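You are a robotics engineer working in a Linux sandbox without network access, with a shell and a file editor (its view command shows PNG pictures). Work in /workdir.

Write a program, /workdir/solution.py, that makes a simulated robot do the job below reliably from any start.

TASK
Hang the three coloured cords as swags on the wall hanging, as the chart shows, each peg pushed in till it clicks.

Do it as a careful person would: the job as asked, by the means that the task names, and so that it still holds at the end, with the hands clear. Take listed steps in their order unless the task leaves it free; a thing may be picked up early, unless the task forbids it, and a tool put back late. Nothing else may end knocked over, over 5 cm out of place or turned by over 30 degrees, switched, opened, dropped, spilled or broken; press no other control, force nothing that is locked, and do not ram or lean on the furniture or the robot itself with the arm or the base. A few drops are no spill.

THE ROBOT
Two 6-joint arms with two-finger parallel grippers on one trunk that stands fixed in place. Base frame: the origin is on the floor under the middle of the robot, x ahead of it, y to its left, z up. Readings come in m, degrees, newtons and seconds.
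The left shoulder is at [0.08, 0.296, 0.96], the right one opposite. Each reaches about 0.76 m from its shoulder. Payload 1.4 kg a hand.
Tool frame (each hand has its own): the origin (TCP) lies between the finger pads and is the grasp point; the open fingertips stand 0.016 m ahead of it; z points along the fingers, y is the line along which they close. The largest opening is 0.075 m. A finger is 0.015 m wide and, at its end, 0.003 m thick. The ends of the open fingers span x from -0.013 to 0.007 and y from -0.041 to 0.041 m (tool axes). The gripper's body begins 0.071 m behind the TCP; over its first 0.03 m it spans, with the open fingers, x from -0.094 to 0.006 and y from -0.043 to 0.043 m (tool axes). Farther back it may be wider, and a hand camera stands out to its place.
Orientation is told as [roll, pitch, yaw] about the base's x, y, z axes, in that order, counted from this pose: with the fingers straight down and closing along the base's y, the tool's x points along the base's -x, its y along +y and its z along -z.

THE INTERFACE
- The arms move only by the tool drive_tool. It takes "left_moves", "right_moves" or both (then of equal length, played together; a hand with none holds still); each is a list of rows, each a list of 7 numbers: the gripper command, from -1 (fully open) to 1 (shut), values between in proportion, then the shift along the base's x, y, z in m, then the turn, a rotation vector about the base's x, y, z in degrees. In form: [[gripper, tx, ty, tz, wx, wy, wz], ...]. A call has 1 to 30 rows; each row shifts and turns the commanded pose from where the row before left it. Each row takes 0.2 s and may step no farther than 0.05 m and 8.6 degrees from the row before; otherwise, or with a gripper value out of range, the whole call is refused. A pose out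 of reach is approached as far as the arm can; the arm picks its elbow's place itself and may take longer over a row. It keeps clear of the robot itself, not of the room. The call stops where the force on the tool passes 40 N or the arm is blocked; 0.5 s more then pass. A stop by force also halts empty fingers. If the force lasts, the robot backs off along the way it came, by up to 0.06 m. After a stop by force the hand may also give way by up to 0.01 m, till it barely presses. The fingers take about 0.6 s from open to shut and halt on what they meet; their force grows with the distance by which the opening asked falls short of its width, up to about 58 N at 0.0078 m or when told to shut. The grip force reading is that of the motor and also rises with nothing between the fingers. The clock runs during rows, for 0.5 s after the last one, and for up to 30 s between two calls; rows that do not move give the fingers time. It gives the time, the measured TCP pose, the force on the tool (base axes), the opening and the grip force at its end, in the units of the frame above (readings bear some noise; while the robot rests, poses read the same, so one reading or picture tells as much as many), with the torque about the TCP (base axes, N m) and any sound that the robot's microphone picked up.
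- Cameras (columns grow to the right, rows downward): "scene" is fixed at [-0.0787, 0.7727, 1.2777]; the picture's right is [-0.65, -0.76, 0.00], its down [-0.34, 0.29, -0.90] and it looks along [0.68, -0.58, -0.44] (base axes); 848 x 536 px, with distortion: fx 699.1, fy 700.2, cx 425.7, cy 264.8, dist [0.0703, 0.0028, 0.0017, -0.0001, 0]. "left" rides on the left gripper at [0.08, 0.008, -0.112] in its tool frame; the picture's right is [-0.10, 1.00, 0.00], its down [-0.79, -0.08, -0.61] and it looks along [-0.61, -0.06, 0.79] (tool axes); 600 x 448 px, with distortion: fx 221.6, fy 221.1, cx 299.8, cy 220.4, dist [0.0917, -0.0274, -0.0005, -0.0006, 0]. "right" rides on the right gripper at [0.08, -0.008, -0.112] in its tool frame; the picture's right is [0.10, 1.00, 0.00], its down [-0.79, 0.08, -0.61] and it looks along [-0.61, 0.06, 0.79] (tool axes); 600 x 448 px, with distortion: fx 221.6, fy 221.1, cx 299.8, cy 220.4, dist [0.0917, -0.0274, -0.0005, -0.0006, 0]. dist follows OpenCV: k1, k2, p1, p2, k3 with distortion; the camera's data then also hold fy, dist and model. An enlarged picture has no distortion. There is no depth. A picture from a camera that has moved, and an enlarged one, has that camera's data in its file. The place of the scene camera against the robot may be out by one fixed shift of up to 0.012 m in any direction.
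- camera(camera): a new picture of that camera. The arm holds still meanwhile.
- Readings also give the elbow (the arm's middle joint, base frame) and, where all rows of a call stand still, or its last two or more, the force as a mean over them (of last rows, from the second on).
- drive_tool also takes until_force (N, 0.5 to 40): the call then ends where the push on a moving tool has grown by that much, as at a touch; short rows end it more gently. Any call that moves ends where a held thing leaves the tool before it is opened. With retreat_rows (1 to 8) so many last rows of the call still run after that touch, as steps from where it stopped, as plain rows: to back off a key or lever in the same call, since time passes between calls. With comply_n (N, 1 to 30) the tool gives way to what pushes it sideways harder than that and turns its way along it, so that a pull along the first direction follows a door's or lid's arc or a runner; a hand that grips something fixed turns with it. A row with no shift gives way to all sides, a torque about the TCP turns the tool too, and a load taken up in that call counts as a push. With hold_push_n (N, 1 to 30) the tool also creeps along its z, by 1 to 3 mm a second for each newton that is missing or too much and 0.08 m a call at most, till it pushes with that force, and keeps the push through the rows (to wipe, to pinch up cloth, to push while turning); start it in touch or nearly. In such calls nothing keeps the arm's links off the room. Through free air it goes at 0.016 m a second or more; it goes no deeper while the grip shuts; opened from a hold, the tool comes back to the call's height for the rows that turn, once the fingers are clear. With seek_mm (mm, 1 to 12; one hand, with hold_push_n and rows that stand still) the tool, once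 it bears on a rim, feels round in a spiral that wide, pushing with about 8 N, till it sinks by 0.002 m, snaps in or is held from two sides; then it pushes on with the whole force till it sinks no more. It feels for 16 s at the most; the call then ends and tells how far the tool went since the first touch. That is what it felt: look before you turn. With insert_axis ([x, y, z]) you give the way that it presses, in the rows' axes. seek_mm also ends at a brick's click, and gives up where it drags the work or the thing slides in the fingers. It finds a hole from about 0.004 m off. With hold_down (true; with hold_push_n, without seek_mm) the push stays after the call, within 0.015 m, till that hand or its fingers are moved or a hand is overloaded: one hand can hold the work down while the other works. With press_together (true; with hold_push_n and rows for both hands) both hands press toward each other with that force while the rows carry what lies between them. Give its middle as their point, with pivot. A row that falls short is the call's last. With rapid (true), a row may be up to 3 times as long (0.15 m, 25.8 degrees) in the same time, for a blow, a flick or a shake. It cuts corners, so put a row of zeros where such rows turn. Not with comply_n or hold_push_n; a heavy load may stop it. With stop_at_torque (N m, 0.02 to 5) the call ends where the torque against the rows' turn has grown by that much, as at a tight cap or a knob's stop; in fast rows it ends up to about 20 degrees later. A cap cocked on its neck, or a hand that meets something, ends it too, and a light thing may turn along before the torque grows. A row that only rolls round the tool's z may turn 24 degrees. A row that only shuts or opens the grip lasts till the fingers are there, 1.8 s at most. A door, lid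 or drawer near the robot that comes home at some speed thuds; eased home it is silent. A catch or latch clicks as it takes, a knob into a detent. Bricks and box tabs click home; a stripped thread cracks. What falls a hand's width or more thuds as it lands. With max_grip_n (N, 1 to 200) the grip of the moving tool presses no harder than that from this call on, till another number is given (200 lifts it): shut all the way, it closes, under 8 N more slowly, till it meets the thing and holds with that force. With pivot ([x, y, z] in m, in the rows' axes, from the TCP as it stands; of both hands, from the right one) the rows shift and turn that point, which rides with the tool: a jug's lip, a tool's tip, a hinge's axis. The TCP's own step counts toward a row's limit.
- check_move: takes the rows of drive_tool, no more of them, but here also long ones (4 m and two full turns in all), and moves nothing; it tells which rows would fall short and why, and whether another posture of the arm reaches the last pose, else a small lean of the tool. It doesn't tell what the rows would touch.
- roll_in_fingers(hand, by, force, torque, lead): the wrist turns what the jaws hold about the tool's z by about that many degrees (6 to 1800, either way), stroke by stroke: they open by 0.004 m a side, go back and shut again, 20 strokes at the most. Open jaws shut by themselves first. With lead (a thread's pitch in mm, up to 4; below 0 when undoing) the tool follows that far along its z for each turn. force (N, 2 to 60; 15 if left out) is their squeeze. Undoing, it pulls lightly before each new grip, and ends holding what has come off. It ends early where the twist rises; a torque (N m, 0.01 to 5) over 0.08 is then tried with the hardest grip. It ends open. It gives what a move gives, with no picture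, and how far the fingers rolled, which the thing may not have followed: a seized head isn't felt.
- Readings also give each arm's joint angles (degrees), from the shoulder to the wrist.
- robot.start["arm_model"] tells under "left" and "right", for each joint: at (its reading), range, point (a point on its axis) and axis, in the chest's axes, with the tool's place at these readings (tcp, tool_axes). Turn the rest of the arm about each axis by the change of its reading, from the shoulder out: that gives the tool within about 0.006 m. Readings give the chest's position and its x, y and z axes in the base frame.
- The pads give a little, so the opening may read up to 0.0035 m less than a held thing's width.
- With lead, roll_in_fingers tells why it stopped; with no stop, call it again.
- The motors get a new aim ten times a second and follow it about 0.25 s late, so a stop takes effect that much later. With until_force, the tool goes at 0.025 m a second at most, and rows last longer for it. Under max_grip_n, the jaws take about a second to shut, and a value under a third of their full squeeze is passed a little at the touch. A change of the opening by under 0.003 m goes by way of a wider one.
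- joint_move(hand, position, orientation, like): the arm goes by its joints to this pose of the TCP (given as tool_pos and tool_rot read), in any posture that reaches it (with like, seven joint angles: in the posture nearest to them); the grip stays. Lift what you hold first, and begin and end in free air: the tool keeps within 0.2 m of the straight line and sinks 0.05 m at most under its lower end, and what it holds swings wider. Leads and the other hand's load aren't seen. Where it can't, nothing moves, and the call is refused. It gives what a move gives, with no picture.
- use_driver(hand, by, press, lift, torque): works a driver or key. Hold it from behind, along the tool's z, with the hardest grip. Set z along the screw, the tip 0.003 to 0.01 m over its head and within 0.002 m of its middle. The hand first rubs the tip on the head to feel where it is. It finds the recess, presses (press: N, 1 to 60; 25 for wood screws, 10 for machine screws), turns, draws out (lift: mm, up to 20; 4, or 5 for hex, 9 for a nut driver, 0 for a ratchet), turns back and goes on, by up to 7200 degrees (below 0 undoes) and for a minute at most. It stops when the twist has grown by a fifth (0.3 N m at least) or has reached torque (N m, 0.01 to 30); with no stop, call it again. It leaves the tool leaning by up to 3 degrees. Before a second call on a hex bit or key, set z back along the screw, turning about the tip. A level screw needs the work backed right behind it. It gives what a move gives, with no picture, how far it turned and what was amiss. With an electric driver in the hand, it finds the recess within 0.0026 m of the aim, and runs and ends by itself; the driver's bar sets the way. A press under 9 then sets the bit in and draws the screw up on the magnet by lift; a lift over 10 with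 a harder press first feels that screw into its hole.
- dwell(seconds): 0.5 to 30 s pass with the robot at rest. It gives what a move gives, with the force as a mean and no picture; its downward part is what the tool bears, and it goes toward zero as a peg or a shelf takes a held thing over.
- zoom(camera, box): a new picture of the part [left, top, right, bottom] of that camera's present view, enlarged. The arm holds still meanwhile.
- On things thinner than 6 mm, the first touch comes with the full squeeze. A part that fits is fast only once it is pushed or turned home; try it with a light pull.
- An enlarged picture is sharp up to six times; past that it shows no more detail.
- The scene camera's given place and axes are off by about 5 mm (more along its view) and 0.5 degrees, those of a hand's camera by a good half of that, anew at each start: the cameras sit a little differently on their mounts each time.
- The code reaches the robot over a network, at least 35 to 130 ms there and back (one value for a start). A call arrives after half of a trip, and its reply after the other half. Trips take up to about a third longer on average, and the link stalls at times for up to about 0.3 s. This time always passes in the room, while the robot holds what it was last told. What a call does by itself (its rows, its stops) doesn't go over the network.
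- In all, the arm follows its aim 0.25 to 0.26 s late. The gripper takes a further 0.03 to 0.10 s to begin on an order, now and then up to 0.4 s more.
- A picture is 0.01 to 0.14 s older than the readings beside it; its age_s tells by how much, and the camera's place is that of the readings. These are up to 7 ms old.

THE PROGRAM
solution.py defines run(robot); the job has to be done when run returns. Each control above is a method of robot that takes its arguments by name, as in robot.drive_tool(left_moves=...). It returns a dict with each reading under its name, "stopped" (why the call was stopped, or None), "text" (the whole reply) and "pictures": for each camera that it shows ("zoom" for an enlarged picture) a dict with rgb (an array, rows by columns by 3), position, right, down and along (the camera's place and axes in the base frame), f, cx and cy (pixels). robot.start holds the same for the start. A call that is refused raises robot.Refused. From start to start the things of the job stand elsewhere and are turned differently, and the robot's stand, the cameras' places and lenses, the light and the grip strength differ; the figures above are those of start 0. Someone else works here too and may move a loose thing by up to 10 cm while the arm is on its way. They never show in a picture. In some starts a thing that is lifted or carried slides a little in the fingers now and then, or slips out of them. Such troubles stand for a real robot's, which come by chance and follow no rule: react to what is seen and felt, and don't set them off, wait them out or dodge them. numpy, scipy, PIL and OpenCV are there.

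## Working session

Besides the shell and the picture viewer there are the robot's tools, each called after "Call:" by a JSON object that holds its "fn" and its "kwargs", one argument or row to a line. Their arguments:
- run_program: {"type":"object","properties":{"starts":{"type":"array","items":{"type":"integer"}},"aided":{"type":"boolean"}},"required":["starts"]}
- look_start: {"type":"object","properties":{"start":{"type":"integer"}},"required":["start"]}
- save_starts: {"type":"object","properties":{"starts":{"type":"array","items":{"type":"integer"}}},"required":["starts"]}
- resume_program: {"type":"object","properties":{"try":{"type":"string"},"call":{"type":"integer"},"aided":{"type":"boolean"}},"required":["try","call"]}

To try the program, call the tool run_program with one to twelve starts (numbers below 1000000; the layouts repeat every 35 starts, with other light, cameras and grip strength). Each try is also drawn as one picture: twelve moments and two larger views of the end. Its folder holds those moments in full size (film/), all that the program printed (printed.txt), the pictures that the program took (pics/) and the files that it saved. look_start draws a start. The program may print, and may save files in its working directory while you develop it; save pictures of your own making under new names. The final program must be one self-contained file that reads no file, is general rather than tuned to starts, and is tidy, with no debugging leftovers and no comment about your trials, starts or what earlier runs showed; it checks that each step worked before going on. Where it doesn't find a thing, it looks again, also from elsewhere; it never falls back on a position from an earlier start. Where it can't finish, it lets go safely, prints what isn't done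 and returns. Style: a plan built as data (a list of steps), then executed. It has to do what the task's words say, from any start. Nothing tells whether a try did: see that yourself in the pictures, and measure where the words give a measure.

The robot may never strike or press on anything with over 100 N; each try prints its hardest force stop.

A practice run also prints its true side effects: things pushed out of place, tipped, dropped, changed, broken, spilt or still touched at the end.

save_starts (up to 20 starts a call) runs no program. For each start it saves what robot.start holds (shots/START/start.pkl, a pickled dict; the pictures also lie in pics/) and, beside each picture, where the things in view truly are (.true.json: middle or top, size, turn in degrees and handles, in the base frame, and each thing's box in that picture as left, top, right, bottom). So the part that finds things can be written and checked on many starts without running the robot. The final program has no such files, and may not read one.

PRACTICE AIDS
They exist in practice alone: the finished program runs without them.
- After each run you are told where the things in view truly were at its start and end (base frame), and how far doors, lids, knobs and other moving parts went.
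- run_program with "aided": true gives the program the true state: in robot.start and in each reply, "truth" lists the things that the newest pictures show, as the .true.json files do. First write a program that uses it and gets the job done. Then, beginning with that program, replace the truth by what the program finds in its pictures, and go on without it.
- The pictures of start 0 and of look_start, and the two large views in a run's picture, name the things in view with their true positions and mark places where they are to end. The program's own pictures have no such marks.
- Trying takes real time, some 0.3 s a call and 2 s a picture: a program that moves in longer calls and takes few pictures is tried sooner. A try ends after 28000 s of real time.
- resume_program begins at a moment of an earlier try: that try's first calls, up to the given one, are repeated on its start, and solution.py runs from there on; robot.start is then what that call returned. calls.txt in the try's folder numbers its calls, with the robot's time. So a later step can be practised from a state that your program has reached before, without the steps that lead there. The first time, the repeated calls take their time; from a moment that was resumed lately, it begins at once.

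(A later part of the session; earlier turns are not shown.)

```bash
cd /workdir && cmp solution.py safe_041.py && wc -l solution.py && ls runs | tail -15 && ls runs/041_start758 && cat runs/041_start758/printed.txt | head -50
```

```text
1716 solution.py
039_start45
040_start731
040_start732
040_start733
040_start734
041_start1025
041_start1060
041_start740
041_start741
041_start750
041_start758
041_start766
041_start767
041_start768
041_start769
calls.txt
film
film.png
pics
printed.txt
solution.py
hang the second end of the yellow cord: no loose yellow peg is to be seen
hang the second end of the yellow cord: no loose yellow peg is to be seen
hang the second end of the yellow cord: no loose yellow peg is to be seen
hang the second end of the yellow cord: no loose yellow peg is to be seen
finish the yellow cord: no loose yellow peg is to be seen
All three swags hang, and every peg has clicked.
```

```bash
cd /workdir && wc -l src/*.py && cat src/i_job.py
```

```text
   18 src/a_head.py
   97 src/b_geom.py
  117 src/c_view.py
  177 src/d_peg.py
  148 src/e_stand.py
   26 src/f_fingers.py
  246 src/g_arm.py
  246 src/h_bench.py
  649 src/i_job.py
 1724 total
# ---------------------------------------------------------------- handling

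Cord = namedtuple("Cord", "colour holes length")
CHART = (Cord("orange", (1, 4), 0.2), Cord("green", (5, 8), 0.2), Cord("yellow", (2, 7), 0.3))

HOVER = 0.055 * UP
NO_ROOM = 4.0

# A way to hold a peg: how far the fingers lean forward, how far behind its middle,
# how far the hand is turned about the vertical, and how far it is rolled about the peg's axis.
Grip = namedtuple("Grip", "pitch behind about roll", defaults=(0.0095, 0.0, 0.0))
WORKING_GRIPS = (Grip(40 * DEG), Grip(44 * DEG), Grip(47 * DEG), Grip(43 * DEG, 0.016),
                 Grip(31 * DEG, 0.014), Grip(22 * DEG, 0.0175), Grip(15 * DEG, 0.0195))
SHIFTING_GRIPS = [Grip(pitch * DEG, about=about * DEG)
                  for pitch, about in product((-20, 0, 20, 38, 47), (0, 180, 20, -20, 35, -35, 50, -50))]
LEANS = [Pose((0, 0, 0), turn([roll * DEG, 0, 0])) for roll in (0, 20, -20, 40, -40)]
# Places of the pin's tip (depth, aside, above) that a hand has to reach to serve a hole.
AMPLE_WAY = ((-0.03, 0, 0.02), (-0.014, 0, -0.02), (0.03, 0, 0))
CRAMPED_WAY = ((-0.014, 0, 0.02), (-0.014, 0, -0.012), (0.03, 0, 0))
FINGER_FRONTS = 1e-3 * np.vstack([np.linspace((-5, y, 15.5), (-55, y, -35), 60) for y in (-15, 15)])


def note(*_):
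    pass


def grip_on(peg, grip=WORKING_GRIPS[0]):
    """The tool's pose with its pads beside a lying peg's head and its fingertips just over the table."""
    frame = Pose.level(peg.p, peg.yaw).turned(grip.roll, peg.dip if grip.roll else 0.0)
    tool = frame @ Pose([-grip.behind, 0, 0], hand_axes(grip.about, grip.pitch)) @ Pose([0, 0, -0.008])
    lowest = tool.world(FINGER_OUTLINE)[:, 2].min() - abs(tool.R[2, 1]) * NARROW / 2
    return tool.shifted((peg.p[2] - PEG.RADIUS + 0.003 * (not grip.roll) - lowest) * frame.R[:, 2] / frame.R[2, 2])


def hold_of(grip):
    """The peg's pose in the tool's axes that this grip should give."""
    return grip_on(Pose((0, 0, 0)), grip).inverse()


def room_ahead(held, lean=LEANS[0]):
    """How far the fingers stay from the bar when a peg that is held so is home."""
    front = bringing(held, lean).world(FINGER_FRONTS)
    return PEG.SHOULDER - front[front[:, 2] < BAR_TOP, 0].max(initial=PEG.REAR)


def bringing(held, goal):
    """The tool's pose that puts the held peg's middle and axis at the goal's, with the jaws along the goal's y."""
    along = held.R[:, 0]
    up = unit(np.cross(along, [0, 1, 0]))
    up *= -np.sign(up[2])
    return goal @ Pose(held.p, np.column_stack([along, np.cross(up, along), up])).inverse()


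def presenting(held, hole, depth, aside=0.0, above=0.0):
    """The tool's pose with the held peg's tip so deep in the hole."""
    return bringing(held, hole @ Pose([depth - PEG.TIP, aside, above]))


def inward(cord, number):
    """Whether the cord's other hole lies to the left (1) or to the right (-1) of this one."""
    return np.sign(2 * number - sum(cord.holes))


def moves_over(staged, cord):
    """The moves (from, to) that take its pegs to their own holes without crossing or stretching the cord."""
    for first, second in ((0, 1), (1, 0)):
        if 0 < (second - first) * (staged.holes[second] - cord.holes[first]) <= np.ptp(cord.holes):
            moves = [(staged.holes[end], cord.holes[end]) for end in (first, second)]
            return [(spare, own) for spare, own in moves if spare != own]
    return []


class Job:
    """The steps of the work. Each raises Setback where it finds that it has not worked."""
    HOME = PEG.TIP - PEG.SHOULDER
    # Pushes in newtons: those that click a peg home, and those that leave it loose, short of the catch.
    FIRM, LIGHT = (3, 5, 7, 9, 11, 13, 15), (3, 4.5, 4.5, 4.5)

    def __init__(self, robot):
        self.bench = Bench(robot)
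        self.staged = {cord: cord for cord in CHART}
        self.clicked = set()
        self.moved = None
        self.tried = Counter()
        self.hole_efforts, self.tail_efforts = {}, {}

    # ---- choosing

    def workers(self):
        return [arm for arm in self.bench.arms.values() if arm.calibrated]

    def free_holes(self, cord):
        return [number for number in cord.holes if number not in self.bench.seated]

    def hole_for(self, cord, seen):
        """The cords keep their bend, so they only hang well with the left end in the left hole."""
        free = self.free_holes(cord)
        if self.moved and self.moved[0] in free and length(self.moved[1] - seen.peg.p) < 0.035:
            return self.moved[0]
        return free[-1] if seen.bend > 0 else free[0]

    def best_lean(self, arm, held, number):
        """How awkward it is to serve that hole with that hold, and the easiest turn of the hand about the pin."""
        ways = [(np.inf, None)]
        for rank, lean in enumerate(LEANS):
            hole = self.bench.hole(number) @ lean
            for cost, way, margins in ((0, AMPLE_WAY, {"spare": 0.015}), (0.5, AMPLE_WAY, {}),
                                       (1.5, CRAMPED_WAY, {"girth": 0.042})):
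                strain = arm.strain(*(presenting(held, hole, *at) for at in way), **margins)
                if strain is not None:
                    ways.append((strain ** 4 + 0.1 * rank + cost, lean))
                    break
        return min(ways, key=lambda way: way[0])

    def tail_place(self, cord, first):
        """Where the cord's other peg is to lie while the first goes into that hole, in the hanging's axes."""
        side = inward(cord, first)
        x, y, yaw = (np.interp(cord.length, (0.2, 0.3), ends) for ends in ((-0.092, -0.1), (0.085, 0.12), (45, 30)))
        return Pose.level([x, HOLES[first - 1, 1] + side * y, TABLE + PEG.RADIUS], side * yaw * DEG)

    def laying_way(self, cord, first):
        """Poses of the held peg that let the hanging one touch down and tip over into its place."""
        tail = self.tail_place(cord, first)
        axes = turn(inward(cord, first) * 20 * DEG * UP) @ turn([0, -25 * DEG, 0])
        touch = Pose(tail.world([PEG.TIP, 0, cord.length + 0.048]) + 0.05 * axes[:, 0] * [1, 1, 0], axes)
        tipped = Pose.level(touch.p - 0.075 * tail.R[:, 0] - 0.11 * UP, touch.yaw)
        return [self.bench.stand @ pose for pose in (touch.shifted(0.04 * UP), touch, tipped)]

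    def effort(self, arm, tool):
        """How awkward it is to come down to that pose over the table; infinite where it can't be done."""
        way = [tool.shifted(up * HOVER) for up in np.linspace(0, 3, 12)]
        gap, swag_gap = self.bench.clearance(*way), self.bench.gap_to_swags(*way)
        if gap < 0.003 + 0.005 * min(arm.bumps, 2) or swag_gap < -0.01:
            return np.inf
        strain = arm.strain(tool, tool.shifted(HOVER), tool.shifted(1.5 * HOVER))
        if strain is None:
            return np.inf
        return (strain ** 4 + 20 * max(0, 0.03 - gap) + 0.5 * (not arm.reaches(tool, spare=0.015))
                + min(0, swag_gap / 0.007) ** 2)

    def hole_effort(self, arm, cord, number, grip, second):
        """How awkward it is to serve that hole with that grip, and the cord's other one if that is still to come."""
        key = (arm, cord, number, grip, second)
        if key not in self.hole_efforts:
            effort = self.best_lean(arm, hold_of(grip), number)[0] + 0.15 * WORKING_GRIPS.index(grip)
            if np.isfinite(effort) and not second:
                lays = arm.reaches(*(bringing(hold_of(grip), pose) for pose in self.laying_way(cord, number)))
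                effort += self.tail_effort(cord, number) if lays else np.inf
            self.hole_efforts[key] = effort
        return self.hole_efforts[key]

    def tail_effort(self, cord, first):
        if (cord, first) not in self.tail_efforts:
            tail = self.bench.stand @ self.tail_place(cord, first)
            self.tail_efforts[cord, first] = np.mean([
                min(NO_ROOM, *(self.effort(arm, grip_on(Pose.level(tail.p, tail.yaw + off * DEG), grip))
                               + self.hole_effort(arm, cord, sum(cord.holes) - first, grip, True)
                               for arm, grip in product(self.workers(), WORKING_GRIPS))) for off in (-20, 0, 20)])
        return self.tail_efforts[cord, first]

    def mover(self, cord, *numbers):
        """How awkward it is to serve all these holes with one hold, and the easiest arm and grip for it."""
        return min(((sum(self.hole_effort(arm, cord, number, grip, True) for number in numbers), arm, grip)
                    for arm, grip in product(self.workers(), WORKING_GRIPS)), key=lambda way: way[0])

    def staging_effort(self, staged, cord):
        """How awkward it is to hang the cord in other holes first, and to move it over from there."""
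        moves = moves_over(staged, cord)
        effort = sum(1 + self.mover(cord, *move)[0] / 2 for move in moves) if moves else np.inf
        if np.isfinite(effort):
            tails = min(self.tail_effort(staged, first) for first in staged.holes)
            effort += 3 * tails if tails < NO_ROOM else np.inf
        note("staging", staged.holes, round(effort, 2))
        return effort

    # ---- taking a peg

    def choose(self, cord, ends):
        """The easiest way to take one of the ends. A way counts as harder each time it has failed."""
        second = len(self.free_holes(cord)) == 1
        ways = []
        for (seen, number), arm, grip in product(ends, self.workers(), WORKING_GRIPS):
            effort = self.hole_effort(arm, cord, number, grip, second)
            effort += 0.3 * self.tried[arm, number] + 0.7 * self.tried[number, grip.behind]
            peg = seen.peg.turned(dip=seen.dip)
            if seen.dip > 10 * DEG:
                # A cord that props its peg up arches over it, so the hand comes from the other side.
                grip = grip._replace(roll=24 * DEG * inward(cord, number))
            ways.append((effort + self.effort(arm, grip_on(peg, grip)), arm, number, peg, grip))
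        return min(ways, key=lambda way: way[0])

    def take_peg(self, cord):
        """Grips a loose peg of the cord from behind. Returns the arm and the hole that it is for."""
        for _ in range(4):
            ends = [(seen, self.hole_for(cord, seen)) for seen in self.bench.search(cord.colour)]
            effort, arm, number, peg, grip = self.choose(cord, ends)
            note("way", round(effort, 2), arm.side, number, self.bench.stand.local(peg.p), round(peg.yaw / DEG), round(grip.pitch / DEG))
            if np.isfinite(effort):
                self.tried.update([(arm, number), (number, grip.behind)])
                self.grip(arm, cord, peg, grip)
                self.check_hold(arm)
                return arm, number
            self.rearrange(cord, *self.plan_shift(cord, ends))
        raise Setback(f"no {cord.colour} peg lies so that it can be taken")

    def grip(self, arm, cord, peg, grip):
        """Comes down on the peg, looking at it again on the way, and shuts the fingers on its head."""
        bench = self.bench
        arm.opening = NARROW if grip.roll else OPEN
        bench.travel(arm, grip_on(peg, grip).shifted(HOVER))
        peg = bench.examine(arm.look(peg.p, 3), peg, cord.colour, 0.008, (0, 25, -25))
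        if peg is None:
            raise Setback(f"the {cord.colour} peg is no longer where it was seen")
        for _ in range(3):
            tool = grip_on(peg, grip)
            arm.land(tool, 0.1 if bench.clearance(tool) > 0.012 else 0.025)
            note("landed", arm.pose.p - tool.p, arm.force / 1000)
            arm.settle(tool)
            view = arm.look(peg.p, 5)
            peg = (bench.examine(view, peg, None, 0.003)
                   or bench.examine(view, peg, cord.colour, 0.008, (0, 20, -20)) or peg)
            ahead, aside, above = (arm.pose.p - grip_on(peg, grip).p) @ turn(peg.yaw * UP)
            note("grip miss", np.array([ahead, aside, above]), arm.force / 1000)
            if -0.004 < ahead < max(0.003, room_ahead(hold_of(grip)) - 0.002) and np.hypot(aside, above) < 0.0055:
                break
        self.shut_on(arm, peg, 0.03 * abs(np.sin(grip.about)))
        arm.glide(arm.pose.shifted(0.03 * UP), speed=0.08)

    @staticmethod
    def feels_peg(arm, leeway=0.0):
        return -0.0035 < arm.width - 2 * PEG.RADIUS < 0.0035 + leeway

    def shut_on(self, arm, peg, leeway=0.0):
        arm.held = None
        arm.set_opening(0.0)
        if not self.feels_peg(arm, leeway):
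            raise Setback("the fingers did not get the peg")
        arm.held = arm.pose.inverse() @ peg
        arm.held.p[1] = 0

    def pinch(self, arm, cord, tool):
        """Takes hold of the cord itself."""
        arm.opening = OPEN
        self.bench.travel(arm, tool.shifted(HOVER))
        arm.land(tool.shifted(-0.006 * UP))
        arm.set_opening(0.0)
        note("pinch", arm.width, arm.force / 1000)
        if not 0.002 < arm.width < 0.009:
            raise Setback(f"the fingers did not get the {cord.colour} cord")

    def check_hold(self, arm):
        """Looks how the peg sits in the fingers. It may be partly hidden if it is where it is felt to be."""
        guess = arm.pose @ arm.held
        view, fits = arm.look(guess.p, 6), []
        for wider in (1, 2.5):
            doubt = spread(guess.R, (0.004 * wider, 0.0015, 0.003 * wider), guess.R, np.array([3, 6, 2]) * wider * DEG)
            fits.append(PEG.fit(view, guess, doubt, held=True))
            if fits[-1][1] > PEG_QUALITY:
                break
        peg, quality = fits[-1] if fits[-1][1] > PEG_QUALITY else fits[0]
        if quality < (HIDDEN_QUALITY if self.feels_peg(arm) else PEG_QUALITY):
            raise Setback("the peg does not show between the fingers")
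        arm.held = arm.pose.inverse() @ peg
        if room_ahead(arm.held) < -0.009:
            raise Setback("the peg sits too deep in the fingers")

    # ---- moving a peg that lies badly

    def resting_places(self, cord, peg, number):
        """Places on the table to which that peg could be shifted, the nearest first."""
        stand = self.bench.stand
        if len(self.free_holes(cord)) == 1:
            tail = self.tail_place(cord, sum(cord.holes) - number)
            return [stand @ Pose.level(tail.p - [back, 0, 0], share * tail.yaw)
                    for share, back in product((0.5, 0, 1, -0.5, -1), (0, 0.02))]
        taken = [HOLES[hole - 1, 1] for hole in self.bench.seated]
        spots = [(x, y) for x, y in product(np.arange(-0.07, 0.18, 0.04), np.arange(-0.38, 0.39, 0.04))
                 if abs(y) > FOOT_END + 0.04 or (x < -0.05 and all(abs(y - other) > 0.07 for other in taken))]
        places = [Pose.level([*stand.world([x, y, 0])[:2], peg.p[2]], stand.yaw + yaw * DEG)
                  for (x, y), yaw in product(spots, range(-40, 41, 20))]
        return sorted(places, key=lambda place: self.distance(peg, place))
< truncated lines 292-360 >
...DEG)) * UP)
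            way.append(arm.drawn_in(bringing(arm.held, Pose(place, easier @ over.R))))
        way.append(arm.drawn_in(bringing(arm.held, over)))
        along_the_front = way[1].line_to(way[2], 7)
        if not arm.reaches(*along_the_front, spare=0):
            # The arm's own shoulder is in the way, so the cord swings wide of it, high over the bar.
            way[1:2] = [arm.drawn_in(pose.shifted(0.12 * UP)) for pose in along_the_front]
        arm.glide(self.bench.raised(arm, arm.pose, 0.06), way[0], speed=0.1, easing=5)
        arm.glide(*way[1:], speed=0.1, easing=6)
        at_the_hole = presenting(arm.held, self.bench.hole(number) @ lean, -0.02)
        arm.glide(*(bringing(arm.held, pose) for pose in down), at_the_hole, speed=0.07, easing=3)

    def carry_end(self, arm, number, lean):
        """Lifts the second peg over the swags to its hole."""
        hole, peg = self.bench.hole(number), arm.pose @ arm.held
        lifted = Pose.level([*peg.p[:2], hole.p[2] + 0.02], peg.yaw + wrapped(hole.yaw - peg.yaw) / 2)
        over_the_hole = presenting(arm.held, hole @ lean, -0.03, 0, 0.02)
        arm.glide(arm.drawn_in(bringing(arm.held, lifted)), over_the_hole, speed=0.1)

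    # ---- pushing in

    def line_up(self, arm, hole, lean):
        """Holds the peg just under its hole, where the camera sees both. Returns the hole's pose."""
        seen = None
        for aside, above in ((0, -0.015), (0, -0.024), (0.009, -0.02), (-0.009, -0.02), (0, -0.015)):
            tool = presenting(arm.held, hole @ lean, -0.014, *((0, -0.012) if seen else (aside, above)))
            arm.glide(tool, speed=0.1)
            arm.settle(tool, rounds=1)
            self.check_hold(arm)
            seen = find_hole(arm.look(hole.p, 3), hole)
            note("hole", seen and hole.local(seen.p))
            hole = seen or hole
            if seen and abs(self.tip_in(arm, hole @ lean)[1]) < 0.003:
                break
        if seen is None:
            raise Setback("the hole is not to be seen")
        return hole

    @staticmethod
    def tip_in(arm, hole):
        """The tip of the held peg in the hole's axes."""
        return hole.local((arm.pose @ arm.held).world([PEG.TIP, 0, 0]))

    def feed(self, arm, hole):
        """Starts the pin in the hole by small steps, till it meets something."""
        arm.glide(presenting(arm.held, hole, -0.014), speed=0.05)
        arm.glide(presenting(arm.held, hole, -0.01), speed=0.02)
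        trace = []
        for due in self.tip_in(arm, hole)[0] + 0.003 * np.arange(1, 9):
            arm.nudge(hole.R @ [0.003, *np.clip(-0.5 * self.tip_in(arm, hole)[1:], -0.002, 0.002)])
            trace.append(self.tip_in(arm, hole))
            if not due - 0.004 < self.tip_in(arm, hole)[0] < 0.007:
                break
        note("feed", *trace)

    def bear(self, arm, hole, force):
        """Pushes the peg along the hole with that force, or pulls it. Returns whether the robot has stopped."""
        depth = min(self.tip_in(arm, hole)[0], self.HOME + 0.004) + (0.002 if force > 0 else -0.003)
        return arm.press(presenting(arm.held, hole, depth), arm.held.world([PEG.TIP, 0, 0]), force * hole.R[:, 0],
                         0.15 * (abs(force) > 8))

    def push(self, arm, hole, forces, enough=np.inf):
        """Pushes with one force after another till the peg clicks. Returns how deep the pin has got."""
        clicks, depth = arm.clicks, self.tip_in(arm, hole)[0]
        trace = []
        for force in forces:
            before, had_clicked = depth, arm.clicks > clicks
            stopped = self.bear(arm, hole, force)
            depth = self.tip_in(arm, hole)[0]
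            trace += [force, round(depth * 1000, 1), "*" * (arm.clicks > clicks)]
            on_the_rim = force > 5 and depth < min(before + 0.0012, 0.005)
            if stopped or had_clicked or on_the_rim or depth > enough:
                break
        self.bear(arm, hole, 0)
        note("push", *trace, "relaxed", self.tip_in(arm, hole))
        return self.tip_in(arm, hole)[0]

    def push_home(self, arm, hole, lean):
        """Pushes till the click. A pin that is started but gets no farther is left to the hole for a new hold."""
        clicks = arm.clicks
        for holds_left in (2, 1, 0):
            room = room_ahead(arm.held, lean)
            note("room", round(room, 4))
            depth = self.push(arm, hole, self.FIRM if room > -0.001 else self.LIGHT)
            if arm.clicks > clicks or depth < (0.004 if room < 0.002 else 0.008) or not holds_left:
                return depth
            self.grip_further_back(arm, lean)
            hole = hole @ Pose(self.tip_in(arm, hole) * [0, 1, 1])

    def grip_further_back(self, arm, lean):
        peg = arm.pose @ arm.held
        for tilt in (6, 3, 0):
            tool = arm.pose.turned(dip=-tilt * DEG)
            tool = tool.shifted(min(0, room_ahead(tool.inverse() @ peg, lean) - 0.005) * peg.R[:, 0])
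            if arm.reaches(tool):
                break
        arm.set_opening(AJAR)
        arm.glide(tool, speed=0.02)
        arm.settle(tool)
        self.shut_on(arm, peg)
        self.check_hold(arm)

    def seat(self, arm, cord, number, lean):
        """Pushes the held peg in till it clicks; in a spare hole it is left loose."""
        hole, clicks = self.bench.hole(number), arm.clicks
        spare = all(number not in one.holes for one in CHART if one.colour == cord.colour)
        for aside, above in ((0, 0), (0, 0), (0, 0.002), (0, -0.002), (0.002, 0), (-0.002, 0)):
            hole = self.line_up(arm, hole, lean)
            aim = hole @ lean @ Pose([0, aside, above])
            self.feed(arm, aim)
            depth = self.push(arm, aim, self.LIGHT, 0.013) if spare else self.push_home(arm, aim, lean)
            if arm.clicks > clicks:
                self.clicked.add(number)
            if number in self.clicked or (spare and depth > 0.006):
                self.bench.seated[number] = cord.colour
                self.let_go(arm, aim.R @ [-0.02, 0, 0.03])
                return
            hole = hole @ Pose([np.clip(depth + 0.002, -0.006, 0.003), 0, 0])
            self.pull_out(arm, aim)
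        raise Setback(f"the {cord.colour} peg does not go into hole {number}")

    def pull_out(self, arm, hole):
        """Draws the pin back from the hole, with no more force than a loose peg needs."""
        for force in (3, 3, 5, 5, 7, 9, 9):
            if self.tip_in(arm, hole)[0] > -0.002:
                self.bear(arm, hole, -force)
                note("pull", force, self.tip_in(arm, hole))
        if self.tip_in(arm, hole)[0] > 0.002:
            self.bear(arm, hole, 0)
            arm.held = None
            raise Setback("the peg sticks in the hole")
        arm.glide(presenting(arm.held, hole, -0.014), speed=0.03)

    def draw_out(self, arm, cord, number, grip):
        """Grips the peg that waits loose in a spare hole, and pulls it out."""
        if number in self.clicked:
            raise Setback(f"the {cord.colour} peg has locked in hole {number}")
        bench, hold = self.bench, hold_of(grip)
        hole = bench.hole(number) @ self.best_lean(arm, hold, number)[1]
        peg = hole @ Pose([-0.012, 0, 0])
        arm.opening = NARROW
        bench.travel(arm, bringing(hold, peg @ Pose(0.045 * UP)))
        for above in (0.025, 0.0, 0.0):
            view = arm.look(peg.p, 4)
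            seen = bench.examine(view, peg, cord.colour)
            if seen is None and above:
                if find_hole(view, hole):
                    del bench.seated[number]
                raise Setback(f"the {cord.colour} peg does not show in hole {number}")
            peg = Pose((seen or peg).p, hole.R)
            tool = bringing(hold, peg @ Pose(above * UP))
            arm.glide(tool, speed=0.03)
            arm.settle(tool)
            note("at the waiting peg", hole.local(peg.p), tool.local(arm.pose.p))
        self.shut_on(arm, peg)
        self.pull_out(arm, arm.pose @ arm.held @ Pose([0.012, 0, 0]))
        del bench.seated[number]

    def let_go(self, arm, away=0.0):
        arm.held = None
        arm.set_opening(max(AJAR, arm.width + 0.008))
        arm.glide(arm.pose.shifted(away), arm.pose.shifted(away + HOVER), speed=0.1)

    # ---- after a setback

    def put_down(self, arm):
        """Lays the held peg on the table, as near as may be to where it is."""
        stand = self.bench.stand
        peg = stand.inverse() @ arm.pose @ arm.held
        spots = [peg.p[:2]] if abs(peg.p[1]) > FOOT_END + 0.02 or peg.p[2] < TABLE + 0.06 else []
        spots += [(-0.11, peg.p[1] * share) for share in ((0, 0.5, 1) if len(self.bench.seated) == 5 else (0.8, 1))]
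        spots += [(0.05, np.sign(peg.p[1]) * (FOOT_END + 0.09))] if peg.p[2] > 0.08 else []
        for spot, keeps_yaw in product(spots, (True, False)):
            at = self.bench.on_table(*spot)
            place = Pose.level(at, stand.yaw + peg.yaw if keeps_yaw else arm.bearing(at))
            tool = bringing(arm.held, place)
            if not 0.66 < -tool.R[2, 2]:
                tool = grip_on(place).shifted(0.005 * UP)
            if np.isfinite(self.effort(arm, tool)):
                if peg.p[2] > -0.03 and -0.06 < peg.p[0] < 0:
                    arm.glide(arm.pose.shifted(-0.03 * stand.R[:, 0]), speed=0.03)
                arm.land(tool)
                return

    def recover(self):
        """Frees the hands, so that a step can begin afresh."""
        for arm in self.bench.arms.values():
            is_low = self.bench.stand and arm.pose.p[2] < self.bench.stand.p[2] - 0.06
            actions = [self.put_down] if arm.held and arm.width > 0.002 else []
            for action in actions + ([self.let_go] if arm.opening == 0 or is_low else []):
                with suppress(Setback, self.bench.robot.Refused):
                    action(arm)

    # ---- the steps

    def choose_holes(self, cord):
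        """Where no hand has room for the cord before its own holes, it is first hung loosely in spare ones."""
        if all(self.tail_effort(cord, first) > 0.85 * NO_ROOM for first in cord.holes):
            taken = [*self.bench.seated, *(number for other in CHART if other != cord for number in other.holes)]
            free = [number for number in range(1, len(HOLES) + 1) if number not in taken]
            pairs = [pair for pair in combinations(free, 2) if np.ptp(pair) <= np.ptp(cord.holes)]
            self.staged[cord] = min([cord] + [cord._replace(holes=pair) for pair in pairs],
                                    key=lambda staged: self.staging_effort(staged, cord))

    def hang_end(self, cord):
        cord = self.staged[cord]
        if not self.free_holes(cord):
            return
        arm, number = self.take_peg(cord)
        lean = self.best_lean(arm, arm.held, number)[1]
        if lean is None:
            raise Setback("the peg sits askew in the fingers")
        try:
            if len(self.free_holes(cord)) == 2:
                self.carry_cord(arm, cord, number, lean)
            else:
                self.carry_end(arm, number, lean)
            self.seat(arm, cord, number, lean)
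        finally:
            self.bench.hints[cord.colour] = arm.pose.p - 0.04 * self.bench.stand.R[:, 0]
        self.bench.hints[cord.colour] = self.bench.stand.world(self.tail_place(cord, number).p)

    def finish_cord(self, cord):
        """Hangs any end that is still loose, and moves the pegs in spare holes over to their own."""
        for _ in cord.holes:
            self.hang_end(cord)
        for spare, own in moves_over(self.staged[cord], cord):
            _, arm, grip = self.mover(cord, spare, own)
            note("move over", spare, own, round(grip.pitch / DEG))
            self.draw_out(arm, cord, spare, grip)
            lean = self.best_lean(arm, hold_of(grip), own)[1]
            over = 0.03 * UP * any((number - spare) * (own - number) > 0 for number in self.bench.seated)
            arm.glide(arm.pose.shifted(over), presenting(arm.held, self.bench.hole(own) @ lean, -0.012).shifted(over),
                      speed=0.05)
            self.seat(arm, cord, own, lean)
            self.staged[cord] = cord._replace(holes=tuple(own if n == spare else n for n in self.staged[cord].holes))

    def check_swags(self):
        """Looks at every peg in its hole, and hangs an end again that has come out."""
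        bench = self.bench
        arm = min(self.workers(), key=lambda arm: length(arm.chain.points[0] - bench.stand.p))
        if bench.face_stand(arm, bench.stand, slope=45 * DEG) is None:
            raise Setback("no hand gets a view of the swags")
        for number, colour in list(bench.seated.items()):
            hole = bench.hole(number)
            view = arm.look(hole.p, 5)
            if find_hole(view, hole) and not bench.examine(view, hole @ Pose([-PEG.SHOULDER, 0, 0]), colour):
                del bench.seated[number]
                self.clicked.discard(number)
        for cord in CHART:
            self.finish_cord(cord)

    def clear_hands(self):
        for arm in self.bench.arms.values():
            self.bench.park(arm)


# ---------------------------------------------------------------- the plan

Step = namedtuple("Step", "name action arguments tries")


def build_plan(job):
    plan = [Step("find the wall hanging", job.bench.find_stand, (), 2)]
    plan += [Step(f"calibrate the {side} arm", job.bench.calibrate, (side,), 2) for side in job.bench.arms]
    for cord in CHART:
        plan += [Step(f"choose holes for the {cord.colour} cord", job.choose_holes, (cord,), 1),
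                 Step(f"hang the first end of the {cord.colour} cord", job.hang_end, (cord,), 4),
                 Step(f"hang the second end of the {cord.colour} cord", job.hang_end, (cord,), 4),
                 Step(f"finish the {cord.colour} cord", job.finish_cord, (cord,), 4)]
    return plan + [Step("check the swags", job.check_swags, (), 2), Step("clear the hands", job.clear_hands, (), 2)]


def carry_out(job, step):
    """Returns whether the step has worked within its tries."""
    for _ in range(step.tries):
        try:
            step.action(*step.arguments)
            return True
        except (Setback, job.bench.robot.Refused) as trouble:
            print(f"{step.name}: {trouble}")
            job.recover()
    return False


def report(job, plan, failed):
    undone = [f"the {cord.colour} peg is not in hole {number}" for cord in CHART for number in job.free_holes(cord)]
    undone += [f"could not {step.name}" for step in failed if step in (plan[0], plan[-1])]
    print("Not done: " + "; ".join(undone) if undone else "All three swags hang, and every peg has clicked.")


def run(robot):
    job = Job(robot)
    plan, failed = build_plan(job), []
    for step in plan:
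        if not carry_out(job, step):
            failed.append(step)
        if job.bench.stand is None:
            break
    report(job, plan, failed)
```

```bash
cd /workdir && cat src/h_bench.py; sed -n 288,362p src/i_job.py; cat stub_full.py
```

```text
# ---------------------------------------------------------------- what is known of the workplace

# A peg that lies on the table, how far its pin points down, poses along its cord in the peg's own axes,
# and whether the cord leads off to its left (1) or to its right (-1).
Sighting = namedtuple("Sighting", "peg dip trail bend")


class Bench:
    """Finds the hanging and the pegs, and moves the hands among them."""
    SAFE_HEIGHT = 0.125
    # Places to look for a cord, in the hanging's axes, and how steeply to look down at each.
    LOOKOUTS = ((-0.02, 0.31, 54), (0.05, -0.31, 52), (-0.08, 0.0, 58), (0.12, 0.26, 70), (-0.1, 0.33, 64),
                (-0.08, -0.3, 64), (0.18, -0.28, 66), (0.14, 0.0, 72), (0.03, -0.5, 56), (0.24, -0.33, 45))

    def __init__(self, robot):
        self.robot = robot
        self.arms = {side: Arm(robot, side) for side in ("left", "right")}
        self.stand = None
        self.stand_views = []
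        self.seated = {}
        self.hints = {}

    def hole(self, number):
        return self.stand @ Pose(HOLES[number - 1])

    def on_table(self, x, y):
        return self.stand.world([x, y, TABLE + PEG.RADIUS])

    # ---- moving

    def clearance(self, *poses, swags=False):
        """The least gap between the hand at those poses and the hanging with its pegs."""
        boxes = [((0, -BAR_END, TABLE), (BAR_DEPTH, BAR_END, BAR_TOP)),
                 ((0, -FOOT_END, TABLE), (FOOT_DEPTH, FOOT_END, FOOT_TOP))]
        for y in (HOLES[number - 1, 1] for number in self.seated):
            boxes.append(((-0.11, y - 0.06, TABLE), (0, y + 0.06, 0.01)) if swags
                         else ((-0.045, y - 0.011, -0.011), (0, y + 0.011, 0.011)))
        balls = np.array([self.stand.local(pose.world(HAND_BALLS[:, :3])) for pose in poses])
        return min((gap_to_box(balls, box) - HAND_BALLS[:, 3]).min() for box in boxes)

    def gap_to_swags(self, *poses):
        """The least gap between the hand at those poses and the cords that hang; below 0 it bends them."""
        balls = np.array([self.stand.local(pose.world(HAND_BALLS[:, :3])) for pose in poses])
        angles, gaps = np.linspace(0, np.pi, 24), [np.inf]
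        for a, b in combinations(self.seated, 2):
            if self.seated[a] == self.seated[b]:
                middle, half = (HOLES[a - 1, 1] + HOLES[b - 1, 1]) / 2, abs(a - b) * HOLE_PITCH / 2
                swag = np.column_stack([-0.032 - (0.042 + half / 2) * np.sin(angles), middle + half * np.cos(angles),
                                        -0.025 * np.sin(angles)])
                gaps.append((length(balls[:, :, None] - swag).min(2) - HAND_BALLS[:, 3]).min())
        return min(gaps)

    def raised(self, arm, pose, height):
        return arm.drawn_in(pose.shifted(max(0, self.stand.p[2] + height - pose.p[2]) * UP))

    def travel(self, arm, pose):
        """Takes an empty hand to the pose, over the top of the hanging unless the way is free."""
        for other in self.arms.values():
            if other is not arm:
                self.park(other)
        self._fly(arm, pose)

    def _fly(self, arm, pose):
        now = arm.pose
        if self.stand is None or self.clearance(*now.line_to(pose, 12)[1:], swags=True) > 0.02:
            way = [pose]
        else:
            way = [self.raised(arm, now, self.SAFE_HEIGHT), self.raised(arm, pose, self.SAFE_HEIGHT), pose]
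        try:
            arm.plan_glide(way)
        except Setback:
            middle = arm.stance(arm.bearing((now.p + pose.p) / 2), pitch=20 * DEG)
            way = [middle, pose] if self.stand is None else [
                self.raised(arm, now, self.SAFE_HEIGHT), middle, self.raised(arm, pose, self.SAFE_HEIGHT), pose]
        arm.glide(*way)

    def park(self, arm):
        pose = arm.stance(arm.outward * 40 * DEG, 0.13, 20 * DEG)
        if length(arm.pose.p - pose.p) > 0.05:
            self._fly(arm, pose)

    def vantage(self, arm, at, distance, slope, yaws):
        """A pose from which the hand's camera has a free view of that place, or None."""
        for yaw, farther, above_fingers in product(yaws, (1, 1.2, 0.85), (26, 16)):
            axes = hand_axes(yaw, (52 + above_fingers) * DEG - slope)
            eye = at + farther * distance * (turn(yaw * UP) @ [-np.cos(slope), 0, np.sin(slope)])
            pose = Pose(eye - axes @ arm.mount.p, axes)
            if arm.reaches(pose, spare=0.015) and (self.stand is None or self.clearance(pose, swags=True) > 0.025):
                return pose
        return None

    # ---- the hanging

    def face_stand(self, arm, stand, aside=0.0, slope=36 * DEG):
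        """Looks at the row of holes from the front, or as near to it as the arm gets."""
        yaw = stand.yaw + aside
        toward = np.clip(wrapped(arm.bearing(stand.p) - yaw), -40 * DEG, 40 * DEG)
        pose = (self.vantage(arm, stand.p, 0.29, slope, (yaw, yaw + toward / 2, yaw + toward))
                or self.vantage(arm, stand.p, 0.29, 55 * DEG, (yaw, yaw + toward / 2, yaw + toward)))
        if pose is None:
            return None
        arm.opening = OPEN
        self.travel(arm, pose)
        return arm.look(stand.p - 0.02 * UP, 1.35)

    def find_stand(self):
        for outward, arm, pitch in product((-15, 30, -50, 5, 65, -30), self.arms.values(), (38, 12)):
            self.travel(arm, arm.stance(arm.outward * outward * DEG, 0.09, pitch * DEG))
            view = arm.look(arm.pose.world([0.03, 0, 0.02]), 1.4)
            for _ in range(4):
                stand, count = find_hole_row(view) if view else (None, 0)
                if count == len(HOLES):
                    self.stand = Pose.level(stand.p, stand.yaw)
                    self.note_stand(arm, view, stand)
                    return
                view = self.face_stand(arm, stand) if count else None
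        raise Setback("the wall hanging is not to be seen")

    def note_stand(self, arm, view, guess):
        """Fits the hanging in a view, then all joint biases and its place to all views so far."""
        stand, holes = fit_stand(view, guess)
        if len(holes) < 6:
            return False
        self.stand_views.append((arm, arm.joints.copy(), view.camera.inverse() @ stand))
        arms, before = list(self.arms.values()), self.stand
        usual = np.array([1, 1, 1, 2, 2, 2]) * DEG

        def unpack(z):
            level = Pose.level(before.p + 0.01 * z[12:15], before.yaw + DEG * z[15])
            return dict(zip(arms, z[:12].reshape(2, 6) * usual)), level

        def misses(z):
            biases, level = unpack(z)
            gaps = [level.step_to(one.chain.pose(joints + biases[one]) @ one.mount @ seen)
                    for one, joints, seen in self.stand_views]
            return np.r_[(np.array(gaps) / np.repeat([0.0025, 0.5 * DEG], 3)).ravel(), z[:12]]

        biases, self.stand = unpack(least_squares(misses, np.zeros(16), loss="soft_l1", f_scale=2, max_nfev=15).x)
        for one in arms:
            one.bias = biases[one]
        return True

    def calibrate(self, side):
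        """Learns where the camera sits on that hand, and how far the arm's readings are off."""
        arm, good, fingers_found = self.arms[side], 0, 0.0
        for aside, slope in ((0, 36), (22, 48), (-22, 28), (-10, 52), (12, 30), (0, 44)):
            view = self.face_stand(arm, self.stand, aside * DEG, slope * DEG)
            if view is not None:
                row, count = find_hole_row(view)
                if count == len(HOLES) or good:
                    good += self.note_stand(arm, view, row if count == len(HOLES) else self.stand)
            if good == 3:
                break
        if not good:
            return
        for y in sorted((0.1, -0.1, 0.28, -0.28), key=lambda y: length(self.on_table(0, y) - arm.pose.p)):
            place = self.stand.world([-0.13, y, 0.0])
            pose = Pose(place, hand_axes(arm.bearing(place), 5 * DEG))
            pose = pose if arm.reaches(pose, spare=0.015) else arm.drawn_in(pose.shifted(0.1 * UP))
            self.travel(arm, pose)
            view = arm.look(arm.pose.p, 4)
            tool, found = fit_fingers(view, arm.pose, arm.width)
            if found > max(fingers_found, 0.5):
                arm.mount, fingers_found = tool.inverse() @ view.camera, found
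            if found > 0.65:
                break
        arm.calibrated = True

    # ---- the pegs

    def examine(self, view, guess, colour, slack=0.006, yaws=(0,)):
        """The pose of a peg near the guess, or None. Its cord has to be of the colour, if one is given.

        A stiff cord may hold the peg's rear up. `yaws` are turns of the guess to try as well, in degrees.
        """
        away, best = guess.p - view.camera.p, (None, PEG_QUALITY)
        for yaw, dip in product(yaws, (0, 18)):
            head = Pose.level(guess.world(PEG.HEAD), guess.yaw + yaw * DEG).turned(dip=dip * DEG)
            doubt = spread(axes_along(away), (0.03 * length(away), slack, slack), head.R, np.array([14, 5, 10]) * DEG)
            best = max(best, PEG.fit(view, head @ Pose(-PEG.HEAD), doubt), key=lambda fit: fit[1])
            if best[1] > CLEAR_QUALITY:
                break
        return best[0] if best[0] and colour in (None, self.colour_behind(view, best[0])) else None

    @staticmethod
    def colour_behind(view, peg):
        return cord_colour(view, peg.world([(PEG.REAR - x, y, 0) for x in np.arange(0.003, 0.012, 0.001)
                                            for y in (-0.0015, 0, 0.0015)]))

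    def is_loose(self, view, pose):
        """Whether what shows at that place is something else than a peg in its hole."""
        sight = unit(pose.p - view.camera.p)
        heads = [self.hole(number).world([-0.015, 0, 0]) for number in self.seated]
        return all(length(np.cross(head - view.camera.p, sight)) > 0.016 for head in heads)

    def survey(self, colour, at, slope):
        """The loose pegs of a colour that a hand's camera finds around that place."""
        arms = sorted(self.arms.values(), key=lambda arm: (not arm.calibrated, length(arm.pose.p - at) / 3
                                                           + length(arm.chain.points[0] - at)))
        for arm, steeper in product(arms, (0, 12, 24, -12)):
            pose = self.vantage(arm, at, 0.37, min(slope + steeper * DEG, 82 * DEG), (arm.bearing(at),))
            if pose is not None:
                break
        else:
            return []
        arm.opening = OPEN
        self.travel(arm, pose)
        table = TableMap(arm.look(at, 1.7), at, 0.3)
        likely = [(hue, guess) for hue, guess in table.likely_pegs() if self.is_loose(table.view, guess)]
        for hue, guess in likely[:4]:
            self.hints.setdefault(hue, guess.p)
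        pegs = []
        for rank, guess in enumerate([guess for hue, guess in likely if hue == colour][:4]):
            if len(pegs) < self.loose_count(colour):
                yaws = sorted(range(-160, 161, 40), key=abs) if rank < 2 else (0,)
                peg = self.examine(arm.look(guess.p, 6), guess, colour, 0.007, yaws)
                if peg and self.is_loose(table.view, peg) and all(length(peg.p - other.p) > 0.015 for other in pegs):
                    pegs.append(peg)
        return [self.sighting(table, peg, pegs) for peg in pegs]

    @staticmethod
    def sighting(table, peg, both):
        level = Pose.level(peg.p, peg.yaw)
        mapped = Pose(table.view.at_height(table.view.project(peg.p), table.corner[2]), level.R)
        trail = [mapped.inverse() @ spot for spot in table.follow_cord(mapped)]
        aside = sum(spot.p[1] for spot in trail) + 10 * sum(level.local(one.p)[1] for one in both)
        return Sighting(level, peg.dip, trail, 1 if aside > 0 else -1)

    def loose_count(self, colour):
        return 2 - list(self.seated.values()).count(colour)

    def search(self, colour):
        """The loose pegs of a colour, looked for from one place after another."""
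        lookouts = [(self.on_table(x, y), slope * DEG) for x, y, slope in self.LOOKOUTS]
        if colour in self.hints:
            hint = self.on_table(*self.stand.local(self.hints[colour])[:2])
            lookouts = [(hint, 56 * DEG)] + sorted(lookouts, key=lambda lookout: length(lookout[0] - hint))
        for at, slope in lookouts:
            found = self.survey(colour, at, slope)
            if found:
                self.hints[colour] = np.mean([seen.peg.world([-0.03, 0.06 * seen.bend, 0]) for seen in found], axis=0)
                middle = self.on_table(*self.stand.local(self.hints[colour])[:2])
                if len(found) < self.loose_count(colour) or length(middle - at) > 0.14:
                    return max(self.survey(colour, middle, 60 * DEG), found, key=len)
                return found
        raise Setback(f"no loose {colour} peg is to be seen")
        """Resting places from which an arm can take the peg to its hole, each with a cost.

        Those come first where that still holds if the peg lands some way off.
        """
        second = len(self.free_holes(cord)) == 1
        takers = [(arm, min(WORKING_GRIPS, key=lambda grip: self.hole_effort(arm, cord, number, grip, second)))
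                  for arm in self.workers()]
        takers = [(arm, grip) for arm, grip in takers if np.isfinite(self.hole_effort(arm, cord, number, grip, second))]
        for slack, place in product((1, 0.3), self.resting_places(cord, peg, number)):
            landings = [place @ Pose.level([0.015 * slack, 0, 0], off * slack * DEG) for off in (-15, 15)]
            if any(all(self.effort(arm, grip_on(landing, grip)) < 1 for landing in landings) for arm, grip in takers):
                yield place, 10 * self.distance(peg, place) + 3 * (1 - slack)

    def plan_shift(self, cord, ends):
        """The least move that takes a peg to where an arm can grip it for its hole."""
        shifts = []
        for seen, number in ends:
            spots = [Pose((0, 0, 0))] + seen.trail[2:15:2]
            holds = [(self.effort(arm, grip_on(seen.peg @ spot, grip)) + 30 * length(spot.p)
                      + 3 * np.sin(grip.about) ** 2, arm, spot, grip)
                     for arm, spot, grip in product(self.workers(), spots, SHIFTING_GRIPS)]
            holds = sorted((hold for hold in holds if np.isfinite(hold[0])), key=lambda hold: hold[0])[:20]
            for place, cost in islice(self.handy_places(cord, seen.peg, number), 8):
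                shifts += [(effort + self.effort(arm, grip_on(place @ spot, grip)) + cost,
                            arm, number, seen.peg, place, spot, grip) for effort, arm, spot, grip in holds]
        best = min(shifts, key=lambda shift: shift[0], default=[np.inf])
        if not np.isfinite(best[0]):
            raise Setback(f"the {cord.colour} cord lies where no hand gets at it")
        return best[1:]

    def rearrange(self, cord, arm, number, peg, place, spot, grip):
        """Shifts a peg over the table, by its head or by a spot of the cord behind it."""
        stand = self.bench.stand  # dev
        note("shift", arm.side, number, stand.local(peg.p), round(peg.yaw / DEG), stand.local(place.p), round(place.yaw / DEG), spot.p, round(grip.pitch / DEG), round(grip.about / DEG))
        start, end = (grip_on(pose @ spot, grip) for pose in (peg, place))
        if length(spot.p):
            self.pinch(arm, cord, start)
        else:
            self.grip(arm, cord, peg, grip)
        self.moved, self.bench.hints[cord.colour] = (number, place.p), place.p
        bearing = arm.bearing(place.p)
        yaws = [bearing + wrapped((pose @ spot).yaw + grip.about - bearing) for pose in (peg, place)]
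        way = [Pose(at, hand_axes(yaw, grip.pitch))
               for at, yaw in zip(np.linspace(start.p, end.p, 9), np.linspace(*yaws, 9))]
        for height in (0.025, 0.08, 0.16):
            if self.bench.clearance(*(pose.shifted(height * UP) for pose in way)) > 0.003:
                break
        arm.glide(*(pose.shifted(height * UP) for pose in way), speed=0.08)
        arm.land(end)
        self.let_go(arm)

    # ---- carrying

    def carry_cord(self, arm, cord, number, lean):
        """Lifts the cord clear, takes it round the hanging's end and lays its other peg ready."""
        stand = self.bench.stand
        over, *down = self.laying_way(cord, number)
        peg, end = stand.inverse() @ arm.pose @ arm.held, stand.inverse() @ over
        past = np.sign(peg.p[1]) * max(abs(peg.p[1]), FOOT_END + 0.06) if peg.p[0] > -0.02 else peg.p[1]
        way = []
        for place in stand.world([(peg.p[0], past, end.p[2]), (end.p[0], past, end.p[2])]):
            askew = wrapped(arm.bearing(place) - over.yaw)
            easier = turn((askew - np.clip(askew, -30 * DEG, 30 * DEG)) * UP)
            way.append(arm.drawn_in(bringing(arm.held, Pose(place, easier @ over.R))))
        way.append(arm.drawn_in(bringing(arm.held, over)))
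        along_the_front = way[1].line_to(way[2], 7)
        if not arm.reaches(*along_the_front, spare=0):
            # The arm's own shoulder is in the way, so the cord swings wide of it, high over the bar.
            way[1:2] = [arm.drawn_in(pose.shifted(0.12 * UP)) for pose in along_the_front]
        arm.glide(self.bench.raised(arm, arm.pose, 0.06), way[0], speed=0.1, easing=5)
        arm.glide(*way[1:], speed=0.1, easing=6)
        at_the_hole = presenting(arm.held, self.bench.hole(number) @ lean, -0.02)
        arm.glide(*(bringing(arm.held, pose) for pose in down), at_the_hole, speed=0.07, easing=3)

    def carry_end(self, arm, number, lean):
import sys; sys.path.insert(0,'/workdir')
import lib, traceback
from spy import *
def run(robot):
    robot=Spy(robot); hook(lib,robot)
    try: lib.run(robot)
    except Exception: log('!! CRASH',traceback.format_exc()); print('CRASH')
```

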